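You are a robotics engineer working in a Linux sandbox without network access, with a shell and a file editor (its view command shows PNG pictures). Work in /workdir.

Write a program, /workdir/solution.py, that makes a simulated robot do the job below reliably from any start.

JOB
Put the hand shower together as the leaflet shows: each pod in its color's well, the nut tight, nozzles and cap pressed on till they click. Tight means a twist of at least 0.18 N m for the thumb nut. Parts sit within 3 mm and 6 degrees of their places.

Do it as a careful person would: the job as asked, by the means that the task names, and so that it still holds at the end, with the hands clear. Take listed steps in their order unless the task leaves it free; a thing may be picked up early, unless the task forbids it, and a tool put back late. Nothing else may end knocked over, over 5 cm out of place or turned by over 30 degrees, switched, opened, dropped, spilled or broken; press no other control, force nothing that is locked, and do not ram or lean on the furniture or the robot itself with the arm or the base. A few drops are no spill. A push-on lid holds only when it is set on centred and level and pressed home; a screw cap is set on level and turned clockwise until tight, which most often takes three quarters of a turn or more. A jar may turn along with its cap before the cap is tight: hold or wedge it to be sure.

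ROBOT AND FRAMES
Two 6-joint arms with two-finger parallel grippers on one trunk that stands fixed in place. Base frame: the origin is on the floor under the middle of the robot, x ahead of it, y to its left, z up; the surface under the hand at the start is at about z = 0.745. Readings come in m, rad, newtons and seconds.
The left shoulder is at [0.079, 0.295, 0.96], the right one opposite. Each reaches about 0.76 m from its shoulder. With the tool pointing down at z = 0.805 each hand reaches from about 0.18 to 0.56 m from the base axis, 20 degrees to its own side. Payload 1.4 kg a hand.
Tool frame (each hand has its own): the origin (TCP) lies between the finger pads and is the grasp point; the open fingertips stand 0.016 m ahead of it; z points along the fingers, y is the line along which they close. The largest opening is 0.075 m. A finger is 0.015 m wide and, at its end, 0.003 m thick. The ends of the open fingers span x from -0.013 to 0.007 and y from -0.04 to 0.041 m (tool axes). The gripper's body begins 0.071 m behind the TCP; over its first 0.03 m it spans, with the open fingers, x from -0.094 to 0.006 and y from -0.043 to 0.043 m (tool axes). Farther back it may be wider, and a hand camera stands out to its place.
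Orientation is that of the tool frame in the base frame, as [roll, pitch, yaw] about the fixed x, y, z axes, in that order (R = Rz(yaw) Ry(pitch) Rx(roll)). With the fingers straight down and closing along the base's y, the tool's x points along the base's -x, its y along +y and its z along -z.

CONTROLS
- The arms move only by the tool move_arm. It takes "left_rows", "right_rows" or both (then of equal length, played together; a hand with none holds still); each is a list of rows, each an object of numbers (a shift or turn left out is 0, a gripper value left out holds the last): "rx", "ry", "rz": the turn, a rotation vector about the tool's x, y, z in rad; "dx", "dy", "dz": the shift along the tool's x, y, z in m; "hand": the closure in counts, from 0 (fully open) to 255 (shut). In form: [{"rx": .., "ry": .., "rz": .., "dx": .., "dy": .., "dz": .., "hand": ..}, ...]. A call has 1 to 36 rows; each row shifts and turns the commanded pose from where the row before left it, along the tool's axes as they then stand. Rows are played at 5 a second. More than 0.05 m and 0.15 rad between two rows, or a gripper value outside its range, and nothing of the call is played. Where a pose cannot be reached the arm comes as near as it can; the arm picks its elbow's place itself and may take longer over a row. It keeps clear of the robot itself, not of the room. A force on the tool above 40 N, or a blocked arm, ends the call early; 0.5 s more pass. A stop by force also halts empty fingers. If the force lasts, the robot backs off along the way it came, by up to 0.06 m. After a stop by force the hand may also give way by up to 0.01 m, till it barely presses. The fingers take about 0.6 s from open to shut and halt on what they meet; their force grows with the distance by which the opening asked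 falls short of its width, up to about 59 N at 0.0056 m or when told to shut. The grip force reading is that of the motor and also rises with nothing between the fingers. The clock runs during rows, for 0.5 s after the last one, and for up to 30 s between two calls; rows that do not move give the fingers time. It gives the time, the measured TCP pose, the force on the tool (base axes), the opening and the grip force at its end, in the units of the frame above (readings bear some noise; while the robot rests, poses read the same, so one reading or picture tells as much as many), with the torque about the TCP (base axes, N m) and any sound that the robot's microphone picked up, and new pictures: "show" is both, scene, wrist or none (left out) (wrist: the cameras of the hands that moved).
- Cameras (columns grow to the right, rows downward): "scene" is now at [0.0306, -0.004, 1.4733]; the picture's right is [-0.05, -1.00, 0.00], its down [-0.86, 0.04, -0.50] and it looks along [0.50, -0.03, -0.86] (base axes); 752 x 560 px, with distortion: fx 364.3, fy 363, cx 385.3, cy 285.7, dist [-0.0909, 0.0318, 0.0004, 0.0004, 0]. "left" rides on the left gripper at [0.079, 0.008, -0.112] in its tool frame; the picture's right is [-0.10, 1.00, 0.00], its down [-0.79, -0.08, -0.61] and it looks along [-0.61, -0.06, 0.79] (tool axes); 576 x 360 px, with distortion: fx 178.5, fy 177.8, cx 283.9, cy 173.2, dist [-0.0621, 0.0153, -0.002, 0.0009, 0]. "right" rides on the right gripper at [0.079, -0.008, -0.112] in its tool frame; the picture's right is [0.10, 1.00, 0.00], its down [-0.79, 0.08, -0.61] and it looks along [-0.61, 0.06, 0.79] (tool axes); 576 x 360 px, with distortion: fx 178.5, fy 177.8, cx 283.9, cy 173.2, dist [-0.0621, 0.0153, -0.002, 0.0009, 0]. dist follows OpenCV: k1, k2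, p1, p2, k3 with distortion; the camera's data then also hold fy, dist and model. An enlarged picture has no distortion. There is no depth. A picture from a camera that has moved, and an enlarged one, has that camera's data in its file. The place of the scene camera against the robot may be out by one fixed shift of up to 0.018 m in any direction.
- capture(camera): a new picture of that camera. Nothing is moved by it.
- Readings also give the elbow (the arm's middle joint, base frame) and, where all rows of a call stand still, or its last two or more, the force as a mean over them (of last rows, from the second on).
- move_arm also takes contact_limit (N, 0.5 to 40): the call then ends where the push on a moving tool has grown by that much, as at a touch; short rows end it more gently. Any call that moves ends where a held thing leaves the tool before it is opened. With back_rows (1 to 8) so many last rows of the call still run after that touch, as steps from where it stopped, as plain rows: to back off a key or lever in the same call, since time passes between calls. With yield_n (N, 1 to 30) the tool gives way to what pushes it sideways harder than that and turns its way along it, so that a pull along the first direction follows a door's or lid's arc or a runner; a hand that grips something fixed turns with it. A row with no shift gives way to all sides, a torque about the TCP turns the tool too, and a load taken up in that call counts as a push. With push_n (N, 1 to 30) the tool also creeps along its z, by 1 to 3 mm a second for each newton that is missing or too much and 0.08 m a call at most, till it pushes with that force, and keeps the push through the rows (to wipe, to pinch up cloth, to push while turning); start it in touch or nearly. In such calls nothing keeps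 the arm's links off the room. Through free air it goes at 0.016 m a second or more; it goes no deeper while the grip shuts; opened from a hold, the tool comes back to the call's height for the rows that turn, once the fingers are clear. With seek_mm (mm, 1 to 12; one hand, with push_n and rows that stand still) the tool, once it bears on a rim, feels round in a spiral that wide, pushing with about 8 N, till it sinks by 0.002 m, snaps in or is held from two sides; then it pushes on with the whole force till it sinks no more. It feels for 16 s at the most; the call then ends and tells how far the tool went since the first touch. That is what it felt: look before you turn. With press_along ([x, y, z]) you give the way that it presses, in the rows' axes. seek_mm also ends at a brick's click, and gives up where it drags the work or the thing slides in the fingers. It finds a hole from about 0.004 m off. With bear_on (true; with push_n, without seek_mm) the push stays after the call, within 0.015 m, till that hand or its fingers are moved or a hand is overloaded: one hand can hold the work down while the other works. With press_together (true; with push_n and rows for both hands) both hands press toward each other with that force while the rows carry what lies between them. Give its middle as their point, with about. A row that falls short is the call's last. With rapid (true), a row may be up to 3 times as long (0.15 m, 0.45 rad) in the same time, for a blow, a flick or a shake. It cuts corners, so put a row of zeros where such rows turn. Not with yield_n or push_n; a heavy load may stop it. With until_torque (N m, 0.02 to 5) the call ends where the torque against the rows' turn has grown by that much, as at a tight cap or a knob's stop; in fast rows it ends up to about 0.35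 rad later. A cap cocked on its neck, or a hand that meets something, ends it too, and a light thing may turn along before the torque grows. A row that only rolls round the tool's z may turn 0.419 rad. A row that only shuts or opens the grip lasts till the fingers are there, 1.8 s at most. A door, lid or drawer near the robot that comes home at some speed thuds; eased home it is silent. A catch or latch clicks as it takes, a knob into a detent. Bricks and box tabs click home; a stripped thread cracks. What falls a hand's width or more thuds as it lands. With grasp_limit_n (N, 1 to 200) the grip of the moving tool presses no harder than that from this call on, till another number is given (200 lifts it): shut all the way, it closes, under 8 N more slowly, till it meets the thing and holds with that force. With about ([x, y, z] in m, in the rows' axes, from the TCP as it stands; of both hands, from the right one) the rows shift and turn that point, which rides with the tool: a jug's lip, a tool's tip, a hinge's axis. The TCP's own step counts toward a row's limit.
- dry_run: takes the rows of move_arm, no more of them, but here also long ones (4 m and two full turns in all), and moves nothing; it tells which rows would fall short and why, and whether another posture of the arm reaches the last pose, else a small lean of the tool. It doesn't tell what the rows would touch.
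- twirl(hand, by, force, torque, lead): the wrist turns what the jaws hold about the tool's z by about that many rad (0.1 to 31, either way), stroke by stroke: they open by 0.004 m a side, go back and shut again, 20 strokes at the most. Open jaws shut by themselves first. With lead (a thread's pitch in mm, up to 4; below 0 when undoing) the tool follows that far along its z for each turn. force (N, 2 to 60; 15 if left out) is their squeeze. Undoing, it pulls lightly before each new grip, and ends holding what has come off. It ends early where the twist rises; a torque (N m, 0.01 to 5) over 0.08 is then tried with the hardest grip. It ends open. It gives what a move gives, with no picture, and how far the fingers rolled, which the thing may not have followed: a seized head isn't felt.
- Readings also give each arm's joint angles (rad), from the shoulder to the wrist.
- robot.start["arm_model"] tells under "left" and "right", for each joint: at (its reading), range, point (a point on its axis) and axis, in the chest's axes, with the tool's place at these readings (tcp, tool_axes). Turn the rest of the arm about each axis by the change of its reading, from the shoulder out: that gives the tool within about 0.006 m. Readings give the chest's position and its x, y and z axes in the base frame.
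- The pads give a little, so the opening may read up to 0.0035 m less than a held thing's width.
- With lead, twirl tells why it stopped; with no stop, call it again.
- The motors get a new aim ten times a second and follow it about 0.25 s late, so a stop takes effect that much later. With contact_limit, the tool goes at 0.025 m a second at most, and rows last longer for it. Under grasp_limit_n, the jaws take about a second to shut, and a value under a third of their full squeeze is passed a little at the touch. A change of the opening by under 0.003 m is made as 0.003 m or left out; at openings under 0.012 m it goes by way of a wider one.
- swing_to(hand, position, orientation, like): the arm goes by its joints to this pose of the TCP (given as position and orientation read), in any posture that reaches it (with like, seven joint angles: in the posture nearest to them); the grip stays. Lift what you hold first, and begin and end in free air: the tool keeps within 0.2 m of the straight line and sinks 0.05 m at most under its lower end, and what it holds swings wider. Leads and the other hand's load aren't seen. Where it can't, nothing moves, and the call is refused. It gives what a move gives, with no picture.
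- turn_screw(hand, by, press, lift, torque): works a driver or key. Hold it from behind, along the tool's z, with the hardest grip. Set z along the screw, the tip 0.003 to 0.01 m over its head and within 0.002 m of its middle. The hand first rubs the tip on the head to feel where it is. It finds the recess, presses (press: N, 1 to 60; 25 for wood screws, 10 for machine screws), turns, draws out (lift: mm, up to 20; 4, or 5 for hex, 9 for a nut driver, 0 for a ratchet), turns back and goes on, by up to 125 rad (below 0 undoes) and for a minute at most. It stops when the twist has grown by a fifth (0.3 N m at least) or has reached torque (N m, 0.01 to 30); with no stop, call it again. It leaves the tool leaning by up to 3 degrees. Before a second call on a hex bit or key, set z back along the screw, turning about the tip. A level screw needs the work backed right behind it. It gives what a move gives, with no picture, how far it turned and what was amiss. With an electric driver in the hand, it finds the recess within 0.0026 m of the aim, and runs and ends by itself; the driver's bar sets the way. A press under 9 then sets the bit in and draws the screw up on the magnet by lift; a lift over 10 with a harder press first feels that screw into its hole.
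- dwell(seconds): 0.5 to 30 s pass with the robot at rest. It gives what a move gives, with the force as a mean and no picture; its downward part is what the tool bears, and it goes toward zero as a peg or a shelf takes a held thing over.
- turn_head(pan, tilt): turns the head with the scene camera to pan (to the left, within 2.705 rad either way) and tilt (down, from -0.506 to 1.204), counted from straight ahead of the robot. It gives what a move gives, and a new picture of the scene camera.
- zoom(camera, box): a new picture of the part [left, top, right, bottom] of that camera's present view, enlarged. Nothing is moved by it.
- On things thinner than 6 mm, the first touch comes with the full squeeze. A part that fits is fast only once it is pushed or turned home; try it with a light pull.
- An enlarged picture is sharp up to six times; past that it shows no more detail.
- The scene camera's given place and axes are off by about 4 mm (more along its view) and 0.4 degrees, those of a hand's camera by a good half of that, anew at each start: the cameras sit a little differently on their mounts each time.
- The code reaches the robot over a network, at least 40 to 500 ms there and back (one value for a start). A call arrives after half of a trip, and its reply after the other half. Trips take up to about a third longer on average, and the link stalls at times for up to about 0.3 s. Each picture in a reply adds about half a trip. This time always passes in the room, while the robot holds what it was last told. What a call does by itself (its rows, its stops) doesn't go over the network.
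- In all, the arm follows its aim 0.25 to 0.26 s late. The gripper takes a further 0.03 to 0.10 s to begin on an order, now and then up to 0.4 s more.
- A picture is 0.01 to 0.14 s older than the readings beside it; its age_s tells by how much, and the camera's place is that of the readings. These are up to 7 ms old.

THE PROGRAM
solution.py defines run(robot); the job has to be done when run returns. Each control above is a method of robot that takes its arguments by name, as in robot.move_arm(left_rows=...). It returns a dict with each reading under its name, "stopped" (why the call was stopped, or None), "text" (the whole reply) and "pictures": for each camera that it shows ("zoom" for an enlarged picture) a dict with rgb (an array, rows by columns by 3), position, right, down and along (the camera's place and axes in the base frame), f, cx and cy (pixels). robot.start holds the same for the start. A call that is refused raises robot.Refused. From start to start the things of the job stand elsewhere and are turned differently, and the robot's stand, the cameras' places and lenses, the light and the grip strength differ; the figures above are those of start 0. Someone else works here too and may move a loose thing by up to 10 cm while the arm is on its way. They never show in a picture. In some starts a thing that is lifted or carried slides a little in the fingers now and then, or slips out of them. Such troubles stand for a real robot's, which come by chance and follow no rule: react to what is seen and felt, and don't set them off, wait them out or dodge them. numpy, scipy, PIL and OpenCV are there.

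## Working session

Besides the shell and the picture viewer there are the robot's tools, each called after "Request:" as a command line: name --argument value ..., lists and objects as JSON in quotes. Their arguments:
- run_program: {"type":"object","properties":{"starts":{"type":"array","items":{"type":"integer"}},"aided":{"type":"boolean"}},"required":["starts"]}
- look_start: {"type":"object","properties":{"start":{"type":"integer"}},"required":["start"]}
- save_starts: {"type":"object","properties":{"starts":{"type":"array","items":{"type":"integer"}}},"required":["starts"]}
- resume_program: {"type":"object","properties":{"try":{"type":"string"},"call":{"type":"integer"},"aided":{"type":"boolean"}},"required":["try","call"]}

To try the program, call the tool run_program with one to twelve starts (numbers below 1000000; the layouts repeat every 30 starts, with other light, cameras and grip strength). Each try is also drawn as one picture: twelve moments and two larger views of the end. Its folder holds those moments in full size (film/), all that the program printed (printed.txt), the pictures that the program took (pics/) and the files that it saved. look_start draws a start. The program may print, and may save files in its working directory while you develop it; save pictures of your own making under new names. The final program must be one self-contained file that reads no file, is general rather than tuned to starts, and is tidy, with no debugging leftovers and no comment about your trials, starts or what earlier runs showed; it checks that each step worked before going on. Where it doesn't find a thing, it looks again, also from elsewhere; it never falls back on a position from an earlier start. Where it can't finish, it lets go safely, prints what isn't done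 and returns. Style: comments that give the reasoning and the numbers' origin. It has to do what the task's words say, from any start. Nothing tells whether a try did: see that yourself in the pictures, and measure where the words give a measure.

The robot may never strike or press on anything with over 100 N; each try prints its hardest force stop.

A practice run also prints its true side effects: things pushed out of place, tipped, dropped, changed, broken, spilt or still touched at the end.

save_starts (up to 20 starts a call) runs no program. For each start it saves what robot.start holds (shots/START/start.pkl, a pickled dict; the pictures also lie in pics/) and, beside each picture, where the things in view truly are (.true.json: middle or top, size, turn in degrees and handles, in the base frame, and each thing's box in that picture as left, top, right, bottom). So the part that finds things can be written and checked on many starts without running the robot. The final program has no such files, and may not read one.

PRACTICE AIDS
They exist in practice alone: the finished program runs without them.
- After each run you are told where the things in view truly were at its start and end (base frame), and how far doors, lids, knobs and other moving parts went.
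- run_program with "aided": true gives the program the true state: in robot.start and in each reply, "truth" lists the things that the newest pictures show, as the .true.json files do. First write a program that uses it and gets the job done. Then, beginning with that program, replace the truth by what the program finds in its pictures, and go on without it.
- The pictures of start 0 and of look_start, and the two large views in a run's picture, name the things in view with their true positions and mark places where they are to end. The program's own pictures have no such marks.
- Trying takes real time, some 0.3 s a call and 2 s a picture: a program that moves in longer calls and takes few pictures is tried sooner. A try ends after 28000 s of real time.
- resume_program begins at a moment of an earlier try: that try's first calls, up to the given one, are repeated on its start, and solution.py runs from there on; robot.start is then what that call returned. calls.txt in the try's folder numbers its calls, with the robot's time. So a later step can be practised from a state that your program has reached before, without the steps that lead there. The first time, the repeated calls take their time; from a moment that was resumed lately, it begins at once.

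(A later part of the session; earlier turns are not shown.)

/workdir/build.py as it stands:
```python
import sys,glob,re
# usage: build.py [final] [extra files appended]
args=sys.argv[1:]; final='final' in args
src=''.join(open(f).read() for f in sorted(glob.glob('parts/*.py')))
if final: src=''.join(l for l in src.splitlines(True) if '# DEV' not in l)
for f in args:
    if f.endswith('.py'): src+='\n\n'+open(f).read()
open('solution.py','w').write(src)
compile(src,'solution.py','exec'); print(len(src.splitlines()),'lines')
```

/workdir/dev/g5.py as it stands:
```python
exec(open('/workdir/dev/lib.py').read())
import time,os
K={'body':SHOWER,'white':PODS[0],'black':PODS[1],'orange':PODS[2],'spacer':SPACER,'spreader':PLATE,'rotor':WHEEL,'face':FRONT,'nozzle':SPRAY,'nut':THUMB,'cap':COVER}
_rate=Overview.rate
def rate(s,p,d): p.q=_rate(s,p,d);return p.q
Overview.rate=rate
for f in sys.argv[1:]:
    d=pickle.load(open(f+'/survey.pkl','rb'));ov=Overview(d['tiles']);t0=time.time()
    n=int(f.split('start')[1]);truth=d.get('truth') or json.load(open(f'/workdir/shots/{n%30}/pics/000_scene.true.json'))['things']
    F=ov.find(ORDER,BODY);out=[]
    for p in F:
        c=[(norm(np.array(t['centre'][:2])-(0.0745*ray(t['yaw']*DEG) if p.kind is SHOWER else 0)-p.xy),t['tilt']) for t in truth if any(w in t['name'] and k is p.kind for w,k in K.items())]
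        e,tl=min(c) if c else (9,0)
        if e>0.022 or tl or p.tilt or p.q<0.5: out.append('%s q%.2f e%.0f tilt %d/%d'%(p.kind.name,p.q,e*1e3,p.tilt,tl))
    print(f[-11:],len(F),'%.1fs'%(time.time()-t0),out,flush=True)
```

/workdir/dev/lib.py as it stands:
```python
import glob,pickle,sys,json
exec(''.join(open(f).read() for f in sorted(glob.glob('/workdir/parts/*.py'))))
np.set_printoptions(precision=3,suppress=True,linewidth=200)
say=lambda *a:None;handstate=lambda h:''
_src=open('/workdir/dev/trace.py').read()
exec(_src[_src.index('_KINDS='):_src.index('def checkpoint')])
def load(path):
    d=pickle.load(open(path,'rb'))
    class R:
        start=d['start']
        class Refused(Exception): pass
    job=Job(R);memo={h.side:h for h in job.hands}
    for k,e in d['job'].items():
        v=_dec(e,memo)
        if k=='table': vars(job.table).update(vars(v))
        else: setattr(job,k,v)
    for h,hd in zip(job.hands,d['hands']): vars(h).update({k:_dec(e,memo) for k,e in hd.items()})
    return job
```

```bash
cd /workdir && cat v/m1.txt v/m2.txt; ./py dev/g5.py runs/019_start* runs/025_start* 2>&1 | tail -20
```

```text
12 robot 1014s cpu 42s body [420.  60.]  noz:l0 bod:l24 whi:l0 bla:l0 ora:l0 spa:l0 DRAG:spr 0.735 [  2. 182.  48. -90.] spr:l46 spr:l0 rot:l0 fac:r50 fac:l0 thu:r0 noz:l0 noz:l0 noz:l0 DRAG:noz 0.727 [ 21. 201.  60. -90.] noz:r46 noz:l0 cap:r16 [The hand shower is assembled.]
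25 robot 955s cpu 22s body [380.  30.]  ora:r0 bod:l8 whi:l0 bla:r0 ora:r0 spa:l0 spr:l40 spr:l0 rot:l0 fac:r53 fac:l0 thu:r0 noz:l0 noz:l0 noz:r0 noz:r0 cap:r0 [The hand shower is assembled.]
0 robot 975s cpu 23s body [320.  60.]  whi:l0 bod:r16 whi:l0 bla:l0 ora:l0 spa:l0 spr:l32 spr:l0 rot:l0 fac:r0 thu:r0 noz:l0 noz:r0 noz:r0 noz:r40 noz:l0 cap:r40 cap:l0 [The hand shower is assembled.]
29 robot 82s cpu 1s body [360.  45.]  rot:r0 bod:r32 [Trouble: the white pod has not been seen.] [Trouble: the white pod has not been seen.] [Trouble: the white pod has not been seen.] [Trouble: the white pod has not been seen.] [Trouble: the white pod has not been seen.] [Trouble: the white pod has not been seen.] [Trouble: the white pod has not been seen.] [Trouble: the white pod has not been seen.] [Trouble: the white pod has not been seen.] [Trouble: the white pod has not been seen.] [Not done: white pod, black pod, orange pod, spacer ring, spreader plate, rotor, face plate, thumb nut, nozzle, nozzle, nozzle, nozzle, cap, tightening the nut]
1 robot 549s cpu 45s body [ 528. -144.] 
   white pod 90: whi:l0>90(0) whi:l-37>0(52)
   black pod 180: bla:r-40>90(49) bla:l-40>0(49)
   orange pod 180: ora:l-40>90(49) ora:r-40>0(50)
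   nozzle 180: noz:l50>92(37) noz:l-40>0(51)
   nozzle 61: noz:r24>0(36)
   nozzle 180: noz:r50>92(38) noz:r-40>0(51)
   nozzle 61: noz:r24>0(37)
   thumb nut 90: thu:l0>90(0) thu:r-40>0(49)
   cap 180: cap:r50>90(39) cap:r-40>0(50)
3 robot 449s cpu 30s body [577.  82.] 
   white pod 180: whi:l50>90(40) whi:l50>0(40)
   black pod 90: bla:r-37>0(52)
   orange pod 180: ora:l-40>90(50) ora:l-40>0(49)
   nozzle 92: noz:r-40>0(51)
   nozzle 92: noz:r0>61(30) noz:r24>0(37)
   nozzle 92: noz:l0>61(30) noz:r32>0(29)
   nozzle 61: noz:l24>0(36)
   thumb nut 90: thu:l-40>0(49)
   cap 90: cap:l-40>0(49)
019_start60 14 5.8s []
019_start61 14 5.7s []
019_start63 14 5.8s []
019_start66 14 5.6s []
019_start67 14 6.0s []
019_start72 14 5.7s []
019_start73 14 5.8s []
019_start77 14 6.0s []
019_start80 14 5.7s []
019_start83 14 6.0s []
019_start85 14 6.2s ['spreader plate q0.91 e25 tilt 0/0']
019_start88 14 6.1s []
025_start42 14 9.5s ['orange pod q0.94 e9 tilt 0/180', 'cap q0.81 e10 tilt 0/180', 'white pod q0.70 e9 tilt 0/180', 'nozzle q0.48 e9 tilt 61/61']
025_start55 14 10.5s ['body q0.48 e4 tilt 0/0', 'black pod q0.84 e3 tilt 90/91', 'white pod q0.63 e4 tilt 90/92', 'nozzle q0.56 e4 tilt 92/93']
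025_start59 14 6.1s ['orange pod q0.95 e10 tilt 0/180', 'nozzle q0.75 e10 tilt 0/180', 'cap q0.72 e10 tilt 0/180', 'black pod q0.82 e9 tilt 90/90']
```

```bash
cd /workdir && python3 build.py dev/trace.py && tail -3 solution.py
```

```text
2144 lines
def run(robot):
    try: _run(Spy(robot))
    except Exception: say(traceback.format_exc()[-900:]);raise
```

Request:
run_program --starts '[128,130,134,135,136,138,139,141,144,146,147,145]'

```text
start 128: the program ran to its end; ended at 1295 s after 590 calls; force stops 0; side effects: none; picture: runs/027_start128/film.png
truly, at the start (base frame, m): hand shower body middle [0.549, -0.041, 0.783], turned 84.0 degrees; white filter pod middle [0.434, -0.15, 0.758], turned -148.0 degrees; black filter pod middle [0.289, -0.216, 0.758], turned -141.0 degrees; orange filter pod middle [0.413, 0.002, 0.758], turned 94.0 degrees; spacer ring middle [0.544, 0.203, 0.754], turned -150.0 degrees; spreader plate middle [0.624, 0.352, 0.754], turned 115.0 degrees; rotor middle [0.413, 0.178, 0.752], turned 135.0 degrees; face plate middle [0.448, -0.276, 0.76], turned -84.0 degrees; spray nozzle middle [0.354, -0.002, 0.754], turned -76.0 degrees; spray nozzle middle [0.353, 0.106, 0.754], turned 44.0 degrees; spray nozzle middle [0.604, -0.346, 0.754], turned -66.0 degrees; spray nozzle middle [0.304, -0.031, 0.754], turned -97.0 degrees; thumb nut middle [0.406, -0.095, 0.754], turned 155.0 degrees; center cap middle [0.367, -0.164, 0.752], turned -65.0 degrees
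truly, at the end (base frame, m): hand shower body middle [0.322, 0.159, 0.783], turned 80.0 degrees; white filter pod middle [0.281, 0.091, 0.764], turned -179.0 degrees; black filter pod middle [0.318, 0.06, 0.764], turned 159.0 degrees; orange filter pod middle [0.326, 0.107, 0.764], turned 175.0 degrees; spacer ring middle [0.308, 0.086, 0.771], turned -168.0 degrees; rotor middle [0.308, 0.087, 0.787], turned 106.0 degrees; face plate middle [0.309, 0.086, 0.796], turned 82.0 degrees; spray nozzle middle [0.274, 0.091, 0.802], turned -46.0 degrees; spray nozzle middle [0.343, 0.081, 0.802], turned 29.0 degrees; spray nozzle middle [0.314, 0.121, 0.802], turned 39.0 degrees; spray nozzle middle [0.304, 0.051, 0.802], turned -99.0 degrees; thumb nut middle [0.309, 0.086, 0.82], turned 65.0 degrees; center cap middle [0.309, 0.086, 0.831], turned 72.0 degrees; glass shade middle [0.37, -0.695, 0.775], turned -73.0 degrees
Trouble: the body is not where it was.
Trouble: the orange pod is not where it was.
The hand shower is assembled.

start 130: the program ran to its end; ended at 777 s after 323 calls; force stops 0; side effects: none; picture: runs/027_start130/film.png
truly, at the start (base frame, m): hand shower body middle [0.506, -0.032, 0.783], turned 95.0 degrees; white filter pod middle [0.318, 0.251, 0.758], turned -112.0 degrees; black filter pod middle [0.524, 0.19, 0.758], turned -77.0 degrees; orange filter pod middle [0.322, 0.098, 0.758], turned -105.0 degrees; spacer ring middle [0.592, 0.299, 0.754], turned -116.0 degrees; spreader plate middle [0.375, 0.427, 0.754], turned -59.0 degrees; rotor middle [0.303, 0.182, 0.752], turned -157.0 degrees; face plate middle [0.508, -0.261, 0.76], turned -143.0 degrees; spray nozzle middle [0.39, 0.051, 0.754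], turned 174.0 degrees; spray nozzle middle [0.303, -0.252, 0.754], turned 15.0 degrees; spray nozzle middle [0.62, -0.03, 0.754], turned -87.0 degrees; spray nozzle middle [0.382, -0.302, 0.754], turned 60.0 degrees; thumb nut middle [0.381, -0.027, 0.754], turned -105.0 degrees; center cap middle [0.543, -0.373, 0.752], turned 143.0 degrees
truly, at the end (base frame, m): hand shower body middle [0.288, -0.029, 0.783], turned 104.0 degrees; white filter pod middle [0.279, -0.108, 0.764], turned 102.0 degrees; black filter pod middle [0.326, -0.121, 0.764], turned -122.0 degrees; orange filter pod middle [0.314, -0.073, 0.764], turned -166.0 degrees; spacer ring middle [0.306, -0.101, 0.771], turned -129.0 degrees; spreader plate middle [0.306, -0.102, 0.786], turned -45.0 degrees; rotor middle [0.306, -0.102, 0.787], turned -82.0 degrees; face plate middle [0.306, -0.101, 0.796], turned -75.0 degrees; spray nozzle middle [0.39, 0.051, 0.754], turned 174.0 degrees; spray nozzle middle [0.303, -0.252, 0.754], turned 15.0 degrees; spray nozzle middle [0.62, -0.03, 0.754], turned -87.0 degrees; spray nozzle middle [0.382, -0.302, 0.754], turned 60.0 degrees; thumb nut middle [0.26, -0.161, 0.754], turned 29.0 degrees; center cap middle [0.543, -0.373, 0.752], turned 143.0 degrees; glass shade middle [0.37, -0.645, 0.775], turned -73.0 degrees
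Trouble: the thumb nut is not in the fingers.
Trouble: there is no way to move the thumb nut.
Trouble: there is no way to move the thumb nut.
Trouble: there is no way to move the thumb nut.
Trouble: there is no way to move the thumb nut.
Trouble: there is no way to move the thumb nut.
Trouble: there is no way to move the thumb nut.
Trouble: there is no way to move the thumb nut.
Trouble: there is no way to move the thumb nut.
Trouble: there is no way to move the thumb nut.
Not done: thumb nut, nozzle, nozzle, nozzle, nozzle, cap, tightening the nut

start 134: the program ran to its end; ended at 1178 s after 506 calls; force stops 0; side effects: none; picture: runs/027_start134/film.png
truly, at the start (base frame, m): hand shower body middle [0.543, -0.168, 0.783], turned -98.0 degrees; white filter pod middle [0.483, 0.207, 0.758], turned -113.0 degrees; black filter pod middle [0.344, -0.207, 0.758], turned -91.0 degrees; orange filter pod middle [0.384, 0.08, 0.758], turned -99.0 degrees; spacer ring middle [0.548, 0.063, 0.754], turned -119.0 degrees; spreader plate middle [0.586, 0.245, 0.754], turned -178.0 degrees; rotor middle [0.362, -0.057, 0.752], turned -158.0 degrees; face plate middle [0.547, -0.402, 0.76], turned -40.0 degrees; spray nozzle middle [0.384, -0.356, 0.754], turned 93.0 degrees; spray nozzle middle [0.402, -0.234, 0.754], turned -171.0 degrees; spray nozzle middle [0.404, -0.437, 0.754], turned -179.0 degrees; spray nozzle middle [0.411, -0.284, 0.754], turned -10.0 degrees; thumb nut middle [0.349, -0.437, 0.754], turned 4.0 degrees; center cap middle [0.349, -0.506, 0.752], turned -110.0 degrees; glass shade middle [0.37, -0.795, 0.775], turned -73.0 degrees
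truly, at the end (base frame, m): hand shower body middle [0.374, -0.008, 0.783], turned -41.0 degrees; white filter pod middle [0.327, 0.014, 0.764], turned -161.0 degrees; black filter pod middle [0.337, 0.062, 0.764], turned -60.0 degrees; orange filter pod middle [0.291, 0.046, 0.764], turned -87.0 degrees; spacer ring middle [0.318, 0.04, 0.771], turned -46.0 degrees; spreader plate middle [0.318, 0.041, 0.786], turned 135.0 degrees; rotor middle [0.317, 0.041, 0.787], turned -146.0 degrees; face plate middle [0.318, 0.041, 0.796], turned -41.0 degrees; spray nozzle middle [0.295, 0.015, 0.801], turned 154.0 degrees; spray nozzle middle [0.341, 0.067, 0.801], turned -34.0 degrees; spray nozzle middle [0.345, 0.018, 0.802], turned -164.0 degrees; spray nozzle middle [0.292, 0.064, 0.802], turned 35.0 degrees; thumb nut middle [0.318, 0.041, 0.82], turned 62.0 degrees; center cap middle [0.318, 0.041, 0.831], turned -20.0 degrees; glass shade middle [0.37, -0.795, 0.775], turned -73.0 degrees
Trouble: the body has shifted in the fingers.
The hand shower is assembled.

start 135: the program ran to its end; ended at 1162 s after 606 calls; force stops 0; side effects: none; picture: runs/027_start135/film.png
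truly, at the start (base frame, m): hand shower body middle [0.628, -0.197, 0.783], turned -86.0 degrees; white filter pod middle [0.45, 0.258, 0.758], turned 3.0 degrees; black filter pod middle [0.42, -0.263, 0.758], turned -46.0 degrees; orange filter pod middle [0.344, -0.14, 0.758], turned 121.0 degrees; spacer ring middle [0.548, 0.117, 0.754], turned -45.0 degrees; spreader plate middle [0.384, 0.088, 0.754], turned -25.0 degrees; rotor middle [0.35, -0.07, 0.752], turned 76.0 degrees; face plate middle [0.642, -0.413, 0.76], turned 91.0 degrees; spray nozzle middle [0.53, 0.002, 0.754], turned 161.0 degrees; spray nozzle middle [0.424, -0.122, 0.754], turned -81.0 degrees; spray nozzle middle [0.475, -0.557, 0.754], turned -83.0 degrees; spray nozzle middle [0.47, -0.273, 0.754], turned 110.0 degrees; thumb nut middle [0.5, -0.219, 0.754], turned -100.0 degrees; center cap middle [0.441, -0.169, 0.752], turned -152.0 degrees
truly, at the end (base frame, m): hand shower body middle [0.405, -0.022, 0.783], turned -60.0 degrees; white filter pod middle [0.392, 0.056, 0.764], turned 17.0 degrees; black filter pod middle [0.343, 0.056, 0.764], turned 92.0 degrees; orange filter pod middle [0.368, 0.015, 0.764], turned -164.0 degrees; spacer ring middle [0.367, 0.043, 0.771], turned -2.0 degrees; spreader plate middle [0.367, 0.043, 0.786], turned -26.0 degrees; rotor middle [0.368, 0.044, 0.787], turned 150.0 degrees; face plate middle [0.368, 0.042, 0.796], turned 118.0 degrees; spray nozzle middle [0.399, 0.059, 0.802], turned 154.0 degrees; spray nozzle middle [0.351, 0.073, 0.801], turned -154.0 degrees; spray nozzle middle [0.384, 0.011, 0.802], turned -7.0 degrees; spray nozzle middle [0.337, 0.026, 0.802], turned 140.0 degrees; thumb nut middle [0.368, 0.042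, 0.82], turned 7.0 degrees; center cap middle [0.368, 0.042, 0.831], turned -1.0 degrees
Trouble: the thumb nut is not in the fingers.
Trouble: the nozzle has shifted in the fingers.
The hand shower is assembled.

start 136: the program ran to its end; ended at 1646 s after 849 calls; force stops 0; side effects: none; picture: runs/027_start136/film.png
truly, at the start (base frame, m): hand shower body middle [0.476, -0.092, 0.783], turned -95.0 degrees; white filter pod middle [0.313, 0.211, 0.758], turned -116.0 degrees; black filter pod middle [0.589, 0.036, 0.758], turned 141.0 degrees; orange filter pod middle [0.54, 0.187, 0.758], turned 31.0 degrees; spacer ring middle [0.419, 0.148, 0.754], turned -178.0 degrees; spreader plate middle [0.351, 0.303, 0.754], turned -74.0 degrees; rotor middle [0.487, 0.374, 0.752], turned 64.0 degrees; face plate middle [0.617, -0.374, 0.76], turned -131.0 degrees; spray nozzle middle [0.304, -0.093, 0.754], turned -121.0 degrees; spray nozzle middle [0.355, -0.008, 0.754], turned -4.0 degrees; spray nozzle middle [0.354, -0.39, 0.754], turned 127.0 degrees; spray nozzle middle [0.349, -0.262, 0.754], turned -15.0 degrees; thumb nut middle [0.431, -0.399, 0.754], turned 17.0 degrees; center cap middle [0.396, -0.286, 0.752], turned -29.0 degrees
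truly, at the end (base frame, m): hand shower body middle [0.35, -0.071, 0.783], turned -94.0 degrees; white filter pod middle [0.383, 0.002, 0.764], turned -89.0 degrees; black filter pod middle [0.343, 0.029, 0.764], turned 97.0 degrees; orange filter pod middle [0.34, -0.02, 0.764], turned 46.0 degrees; spacer ring middle [0.355, 0.004, 0.771], turned 122.0 degrees; spreader plate middle [0.355, 0.004, 0.786], turned -120.0 degrees; rotor middle [0.354, 0.004, 0.787], turned 22.0 degrees; face plate middle [0.356, 0.004, 0.796], turned -94.0 degrees; spray nozzle middle [0.321, 0.006, 0.802], turned 12.0 degrees; spray nozzle middle [0.358, 0.039, 0.802], turned -3.0 degrees; spray nozzle middle [0.39, 0.001, 0.801], turned -173.0 degrees; spray nozzle middle [0.353, -0.031, 0.801], turned 91.0 degrees; thumb nut middle [0.355, 0.004, 0.82], turned 64.0 degrees; center cap middle [0.355, 0.004, 0.831], turned 16.0 degrees; glass shade middle [0.37, -0.695, 0.775], turned -73.0 degrees
Trouble: the nozzle does not go home.
Trouble: the nozzle does not go home.
Trouble: the nozzle does not go home.
Trouble: the nozzle does not go home.
The hand shower is assembled.

start 138: the program ran to its end; ended at 1230 s after 614 calls; force stops 0; side effects: none; picture: runs/027_start138/film.png
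truly, at the start (base frame, m): hand shower body middle [0.513, -0.092, 0.783], turned -56.0 degrees; white filter pod middle [0.318, 0.249, 0.758], turned -145.0 degrees; black filter pod middle [0.442, 0.107, 0.758], turned -139.0 degrees; orange filter pod middle [0.4, 0.296, 0.758], turned 50.0 degrees; spacer ring middle [0.571, 0.242, 0.754], turned 98.0 degrees; spreader plate middle [0.575, 0.396, 0.754], turned -179.0 degrees; rotor middle [0.323, -0.028, 0.752], turned 0.0 degrees; face plate middle [0.493, -0.342, 0.76], turned 31.0 degrees; spray nozzle middle [0.338, 0.136, 0.754], turned 180.0 degrees; spray nozzle middle [0.338, -0.288, 0.754], turned -174.0 degrees; spray nozzle middle [0.313, -0.225, 0.754], turned -25.0 degrees; spray nozzle middle [0.388, -0.277, 0.754], turned 95.0 degrees; thumb nut middle [0.288, -0.298, 0.754], turned -126.0 degrees; center cap middle [0.309, -0.101, 0.752], turned -151.0 degrees
truly, at the end (base frame, m): hand shower body middle [0.391, -0.062, 0.783], turned -58.0 degrees; white filter pod middle [0.375, 0.016, 0.764], turned -132.0 degrees; black filter pod middle [0.327, 0.013, 0.764], turned -155.0 degrees; orange filter pod middle [0.353, -0.028, 0.764], turned -11.0 degrees; spacer ring middle [0.351, 0.0, 0.771], turned 111.0 degrees; spreader plate middle [0.351, 0.0, 0.786], turned -134.0 degrees; rotor middle [0.35, 0.0, 0.787], turned -99.0 degrees; face plate middle [0.351, 0.0, 0.796], turned 32.0 degrees; spray nozzle middle [0.381, 0.019, 0.802], turned -137.0 degrees; spray nozzle middle [0.37, -0.029, 0.802], turned -159.0 degrees; spray nozzle middle [0.333, 0.03, 0.802], turned -83.0 degrees; spray nozzle middle [0.322, -0.018, 0.802], turned 126.0 degrees; thumb nut middle [0.351,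 0.001, 0.82], turned -112.0 degrees; center cap middle [0.351, 0.001, 0.831], turned -92.0 degrees; glass shade middle [0.37, -0.695, 0.775], turned -73.0 degrees
Trouble: the right arm cannot reach that far.
Trouble: the rotor is not where it was.
Trouble: the nozzle does not go home.
The hand shower is assembled.

start 139: the program ran to its end; ended at 1598 s after 744 calls; force stops 0; side effects: none; picture: runs/027_start139/film.png
truly, at the start (base frame, m): hand shower body middle [0.536, -0.056, 0.783], turned -87.0 degrees; white filter pod middle [0.371, -0.113, 0.758], turned 153.0 degrees; black filter pod middle [0.382, 0.117, 0.758], turned -2.0 degrees; orange filter pod middle [0.305, 0.27, 0.758], turned -38.0 degrees; spacer ring middle [0.589, 0.173, 0.754], turned -70.0 degrees; spreader plate middle [0.576, 0.389, 0.754], turned -96.0 degrees; rotor middle [0.444, 0.297, 0.752], turned 24.0 degrees; face plate middle [0.657, -0.338, 0.76], turned -161.0 degrees; spray nozzle middle [0.381, -0.199, 0.754], turned 32.0 degrees; spray nozzle middle [0.66, -0.146, 0.754], turned -120.0 degrees; spray nozzle middle [0.387, 0.046, 0.754], turned 37.0 degrees; spray nozzle middle [0.354, -0.015, 0.754], turned -123.0 degrees; thumb nut middle [0.489, -0.23, 0.754], turned 93.0 degrees; center cap middle [0.288, -0.086, 0.752], turned -158.0 degrees
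truly, at the end (base frame, m): hand shower body middle [0.329, -0.076, 0.783], turned -78.0 degrees; white filter pod middle [0.342, 0.002, 0.764], turned -175.0 degrees; black filter pod middle [0.295, 0.018, 0.764], turned -24.0 degrees; orange filter pod middle [0.305, -0.029, 0.764], turned -115.0 degrees; spacer ring middle [0.314, -0.003, 0.771], turned -44.0 degrees; spreader plate middle [0.313, -0.003, 0.786], turned 98.0 degrees; rotor middle [0.313, -0.003, 0.787], turned -23.0 degrees; face plate middle [0.314, -0.003, 0.796], turned -74.0 degrees; spray nozzle middle [0.323, -0.037, 0.802], turned 158.0 degrees; spray nozzle middle [0.348, 0.006, 0.801], turned -61.0 degrees; spray nozzle middle [0.304, 0.03, 0.801], turned -48.0 degrees; spray nozzle middle [0.28, -0.013, 0.801], turned 158.0 degrees; thumb nut middle [0.314, -0.003, 0.82], turned 124.0 degrees; center cap middle [0.314, -0.003, 0.831], turned -157.0 degrees; glass shade middle [0.37, -0.645, 0.775], turned -73.0 degrees
Trouble: the white pod is not where it was.
Trouble: the face plate is not where it was.
Trouble: the nozzle does not go home.
The hand shower is assembled.

start 141: the program ran to its end; ended at 1296 s after 645 calls; force stops 0; side effects: none; picture: runs/027_start141/film.png
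truly, at the start (base frame, m): hand shower body middle [0.479, 0.037, 0.783], turned -87.0 degrees; white filter pod middle [0.481, 0.245, 0.758], turned -149.0 degrees; black filter pod middle [0.353, -0.191, 0.758], turned 12.0 degrees; orange filter pod middle [0.265, -0.037, 0.758], turned 113.0 degrees; spacer ring middle [0.561, 0.363, 0.754], turned 29.0 degrees; spreader plate middle [0.33, 0.16, 0.754], turned 166.0 degrees; rotor middle [0.41, 0.259, 0.752], turned -146.0 degrees; face plate middle [0.485, -0.307, 0.76], turned -175.0 degrees; spray nozzle middle [0.301, -0.16, 0.754], turned 6.0 degrees; spray nozzle middle [0.303, 0.277, 0.754], turned -80.0 degrees; spray nozzle middle [0.54, -0.152, 0.754], turned 11.0 degrees; spray nozzle middle [0.492, -0.153, 0.754], turned -59.0 degrees; thumb nut middle [0.579, -0.042, 0.754], turned -127.0 degrees; center cap middle [0.576, -0.097, 0.752], turned 83.0 degrees; glass shade middle [0.32, -0.645, 0.775], turned -73.0 degrees; glass shade middle [0.495, -0.585, 0.775], turned -90.0 degrees
truly, at the end (base frame, m): hand shower body middle [0.356, -0.033, 0.783], turned -52.0 degrees; white filter pod middle [0.332, 0.043, 0.764], turned -111.0 degrees; black filter pod middle [0.284, 0.036, 0.764], turned 118.0 degrees; orange filter pod middle [0.315, -0.002, 0.764], turned 149.0 degrees; spacer ring middle [0.311, 0.025, 0.771], turned -17.0 degrees; spreader plate middle [0.31, 0.026, 0.786], turned 153.0 degrees; rotor middle [0.31, 0.026, 0.787], turned -152.0 degrees; face plate middle [0.311, 0.026, 0.796], turned -141.0 degrees; spray nozzle middle [0.289, 0.053, 0.801], turned 52.0 degrees; spray nozzle middle [0.284, 0.004, 0.802], turned -119.0 degrees; spray nozzle middle [0.338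, 0.047, 0.801], turned -19.0 degrees; spray nozzle middle [0.332, -0.002, 0.802], turned -43.0 degrees; thumb nut middle [0.311, 0.026, 0.82], turned -124.0 degrees; center cap middle [0.311, 0.026, 0.831], turned 127.0 degrees; glass shade middle [0.32, -0.645, 0.775], turned -73.0 degrees; glass shade middle [0.495, -0.585, 0.775], turned -90.0 degrees
Trouble: stopped in row 5 (left hand): the held thing left the tool; the commanded pose is now the measured one.
Trouble: the spreader plate is not where it was.
Trouble: the body is not where it was.
The hand shower is assembled.

start 144: the program ran to its end; ended at 387 s after 209 calls; force stops 0; side effects: none; picture: runs/027_start144/film.png
truly, at the start (base frame, m): hand shower body middle [0.5, -0.14, 0.783], turned 94.0 degrees; white filter pod middle [0.423, 0.245, 0.758], turned -139.0 degrees; black filter pod middle [0.269, 0.299, 0.758], turned -137.0 degrees; orange filter pod middle [0.47, 0.335, 0.758], turned -52.0 degrees; spacer ring middle [0.479, 0.07, 0.754], turned -85.0 degrees; spreader plate middle [0.313, 0.167, 0.754], turned -28.0 degrees; rotor middle [0.296, -0.201, 0.752], turned -108.0 degrees; face plate middle [0.389, -0.365, 0.76], turned -123.0 degrees; spray nozzle middle [0.322, 0.029, 0.754], turned -171.0 degrees; spray nozzle middle [0.301, -0.136, 0.754], turned 24.0 degrees; spray nozzle middle [0.39, -0.089, 0.754], turned -2.0 degrees; spray nozzle middle [0.625, -0.364, 0.754], turned -16.0 degrees; thumb nut middle [0.263, -0.323, 0.754], turned -65.0 degrees; center cap middle [0.285, -0.071, 0.752], turned 47.0 degrees
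truly, at the end (base frame, m): hand shower body middle [0.251, 0.014, 0.79], turned 102.0 degrees; white filter pod middle [0.423, 0.245, 0.758], turned -139.0 degrees; black filter pod middle [0.269, 0.299, 0.758], turned -137.0 degrees; orange filter pod middle [0.47, 0.335, 0.758], turned -52.0 degrees; spacer ring middle [0.479, 0.07, 0.754], turned -85.0 degrees; spreader plate middle [0.313, 0.167, 0.754], turned -28.0 degrees; rotor middle [0.296, -0.201, 0.752], turned -108.0 degrees; face plate middle [0.389, -0.365, 0.76], turned -123.0 degrees; spray nozzle middle [0.322, 0.029, 0.754], turned -171.0 degrees; spray nozzle middle [0.301, -0.136, 0.754], turned 24.0 degrees; spray nozzle middle [0.39, -0.089, 0.754], turned -2.0 degrees; spray nozzle middle [0.625, -0.364, 0.754], turned -16.0 degrees; thumb nut middle [0.263, -0.323, 0.754], turned -65.0 degrees; center cap middle [0.285, -0.071, 0.752], turned 48.0 degrees; glass shade middle [0.32, -0.745, 0.775], turned -73.0 degrees
Trouble: the white pod is not where it was.
Trouble: the white pod is not where it was.
Trouble: the white pod is not where it was.
Trouble: the white pod is not where it was.
Trouble: the white pod is not where it was.
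Trouble: the white pod is not where it was.
Trouble: the white pod is not in the fingers.
Trouble: the white pod is not where it was.
Trouble: the white pod is not where it was.
Trouble: the white pod is not in the fingers.
Not done: white pod, black pod, orange pod, spacer ring, spreader plate, rotor, face plate, thumb nut, nozzle, nozzle, nozzle, nozzle, cap, tightening the nut

start 146: the program ran to its end; ended at 1271 s after 567 calls; force stops 0; side effects: none; picture: runs/027_start146/film.png
truly, at the start (base frame, m): hand shower body middle [0.524, -0.146, 0.783], turned -87.0 degrees; white filter pod middle [0.395, 0.143, 0.758], turned 73.0 degrees; black filter pod middle [0.344, 0.131, 0.758], turned 108.0 degrees; orange filter pod middle [0.543, 0.355, 0.758], turned 10.0 degrees; spacer ring middle [0.513, 0.066, 0.754], turned 170.0 degrees; spreader plate middle [0.595, 0.218, 0.754], turned -128.0 degrees; rotor middle [0.412, 0.227, 0.752], turned -179.0 degrees; face plate middle [0.566, -0.403, 0.76], turned 141.0 degrees; spray nozzle middle [0.291, -0.08, 0.754], turned 157.0 degrees; spray nozzle middle [0.309, -0.267, 0.754], turned -64.0 degrees; spray nozzle middle [0.644, -0.165, 0.754], turned 1.0 degrees; spray nozzle middle [0.314, -0.369, 0.754], turned 149.0 degrees; thumb nut middle [0.317, -0.43, 0.754], turned -151.0 degrees; center cap middle [0.443, -0.463, 0.752], turned -33.0 degrees
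truly, at the end (base frame, m): hand shower body middle [0.361, -0.059, 0.783], turned -86.0 degrees; white filter pod middle [0.384, 0.018, 0.764], turned 73.0 degrees; black filter pod middle [0.341, 0.039, 0.764], turned 92.0 degrees; orange filter pod middle [0.344, -0.01, 0.764], turned -156.0 degrees; spacer ring middle [0.357, 0.015, 0.771], turned 97.0 degrees; rotor middle [0.356, 0.016, 0.787], turned 150.0 degrees; face plate middle [0.357, 0.016, 0.796], turned -178.0 degrees; spray nozzle middle [0.355, 0.051, 0.802], turned 127.0 degrees; spray nozzle middle [0.322, 0.014, 0.802], turned -63.0 degrees; spray nozzle middle [0.358, -0.019, 0.802], turned 75.0 degrees; spray nozzle middle [0.392, 0.017, 0.802], turned 134.0 degrees; thumb nut middle [0.356, 0.016, 0.82], turned -95.0 degrees; center cap middle [0.356, 0.016, 0.831], turned 42.0 degrees; glass shade middle [0.37, -0.745, 0.775], turned -73.0 degrees
Trouble: stopped in row 1 (left hand): the held thing left the tool; the commanded pose is now the measured one.
The hand shower is assembled.

start 147: the program ran to its end; ended at 1101 s after 548 calls; force stops 0; side effects: none; picture: runs/027_start147/film.png
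truly, at the start (base frame, m): hand shower body middle [0.518, -0.031, 0.783], turned -85.0 degrees; white filter pod middle [0.385, 0.0, 0.758], turned -119.0 degrees; black filter pod middle [0.581, 0.357, 0.758], turned -166.0 degrees; orange filter pod middle [0.458, 0.359, 0.758], turned 55.0 degrees; spacer ring middle [0.549, 0.212, 0.754], turned -139.0 degrees; spreader plate middle [0.322, 0.142, 0.754], turned -91.0 degrees; rotor middle [0.356, 0.268, 0.752], turned 21.0 degrees; face plate middle [0.695, -0.31, 0.76], turned 20.0 degrees; spray nozzle middle [0.413, -0.124, 0.754], turned -18.0 degrees; spray nozzle middle [0.518, -0.232, 0.754], turned 99.0 degrees; spray nozzle middle [0.465, -0.207, 0.754], turned 151.0 degrees; spray nozzle middle [0.575, -0.203, 0.754], turned 78.0 degrees; thumb nut middle [0.318, -0.15, 0.754], turned 111.0 degrees; center cap middle [0.426, -0.27, 0.752], turned -18.0 degrees; glass shade middle [0.37, -0.645, 0.775], turned -73.0 degrees; glass shade middle [0.545, -0.585, 0.775], turned -90.0 degrees
truly, at the end (base frame, m): hand shower body middle [0.349, -0.068, 0.783], turned -86.0 degrees; white filter pod middle [0.371, 0.009, 0.764], turned -89.0 degrees; orange filter pod middle [0.331, -0.018, 0.764], turned -51.0 degrees; spacer ring middle [0.344, 0.007, 0.771], turned 147.0 degrees; spreader plate middle [0.344, 0.007, 0.786], turned -107.0 degrees; rotor middle [0.343, 0.007, 0.787], turned -23.0 degrees; face plate middle [0.344, 0.007, 0.796], turned 95.0 degrees; spray nozzle middle [0.413, -0.124, 0.754], turned -18.0 degrees; spray nozzle middle [0.518, -0.232, 0.754], turned 99.0 degrees; spray nozzle middle [0.465, -0.207, 0.754], turned 151.0 degrees; spray nozzle middle [0.575,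 -0.203, 0.754], turned 78.0 degrees; thumb nut middle [0.29, -0.036, 0.754], turned 120.0 degrees; center cap middle [0.426, -0.27, 0.752], turned -18.0 degrees; glass shade middle [0.37, -0.645, 0.775], turned -73.0 degrees
Trouble: the thumb nut is not in the fingers.
Trouble: the thumb nut is not in the fingers.
Trouble: the thumb nut is not where it was.
Trouble: the body is not to be seen.
Trouble: the body is not to be seen.
Trouble: the body is not to be seen.
Trouble: the body is not to be seen.
Trouble: the body is not to be seen.
Trouble: the body is not to be seen.
Trouble: the body is not to be seen.
Not done: thumb nut, nozzle, nozzle, nozzle, nozzle, cap, tightening the nut

start 145: the program ran to its end; ended at 1408 s after 740 calls; force stops 0; side effects: none; picture: runs/027_start145/film.png
truly, at the start (base frame, m): hand shower body middle [0.546, 0.057, 0.783], turned -76.0 degrees; white filter pod middle [0.378, 0.326, 0.758], turned 95.0 degrees; black filter pod middle [0.546, -0.123, 0.758], turned 70.0 degrees; orange filter pod middle [0.387, 0.015, 0.758], turned -170.0 degrees; spacer ring middle [0.629, 0.311, 0.754], turned 57.0 degrees; spreader plate middle [0.653, 0.465, 0.754], turned -91.0 degrees; rotor middle [0.445, 0.284, 0.752], turned -177.0 degrees; face plate middle [0.752, -0.257, 0.76], turned -116.0 degrees; spray nozzle middle [0.385, 0.243, 0.754], turned 83.0 degrees; spray nozzle middle [0.461, -0.231, 0.754], turned 171.0 degrees; spray nozzle middle [0.404, 0.159, 0.754], turned -171.0 degrees; spray nozzle middle [0.368, -0.271, 0.754], turned -34.0 degrees; thumb nut middle [0.508, -0.24, 0.754], turned -92.0 degrees; center cap middle [0.412, -0.092, 0.752], turned 7.0 degrees; glass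 shade middle [0.42, -0.595, 0.775], turned -73.0 degrees; glass shade middle [0.595, -0.535, 0.775], turned -90.0 degrees
truly, at the end (base frame, m): hand shower body middle [0.358, -0.05, 0.783], turned -93.0 degrees; white filter pod middle [0.389, 0.023, 0.764], turned 77.0 degrees; black filter pod middle [0.349, 0.049, 0.764], turned 157.0 degrees; orange filter pod middle [0.347, 0.001, 0.764], turned 133.0 degrees; spacer ring middle [0.362, 0.024, 0.771], turned -77.0 degrees; spreader plate middle [0.361, 0.024, 0.786], turned -151.0 degrees; rotor middle [0.361, 0.024, 0.787], turned 136.0 degrees; face plate middle [0.362, 0.024, 0.796], turned -93.0 degrees; spray nozzle middle [0.364, 0.059, 0.802], turned 68.0 degrees; spray nozzle middle [0.327, 0.026, 0.802], turned 170.0 degrees; spray nozzle middle [0.397, 0.022, 0.802], turned 174.0 degrees; spray nozzle middle [0.36, -0.011, 0.801], turned 41.0 degrees; thumb nut middle [0.362, 0.024, 0.82], turned -67.0 degrees; center cap middle [0.362, 0.024, 0.831], turned 21.0 degrees; glass shade middle [0.42, -0.595, 0.775], turned -73.0 degrees
Trouble: the white pod is not where it was.
Trouble: the black pod has shifted in the fingers.
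Trouble: stopped in row 21 (right hand): the held thing left the tool; the commanded pose is now the measured one.
Trouble: the nozzle does not go home.
The hand shower is assembled.
```

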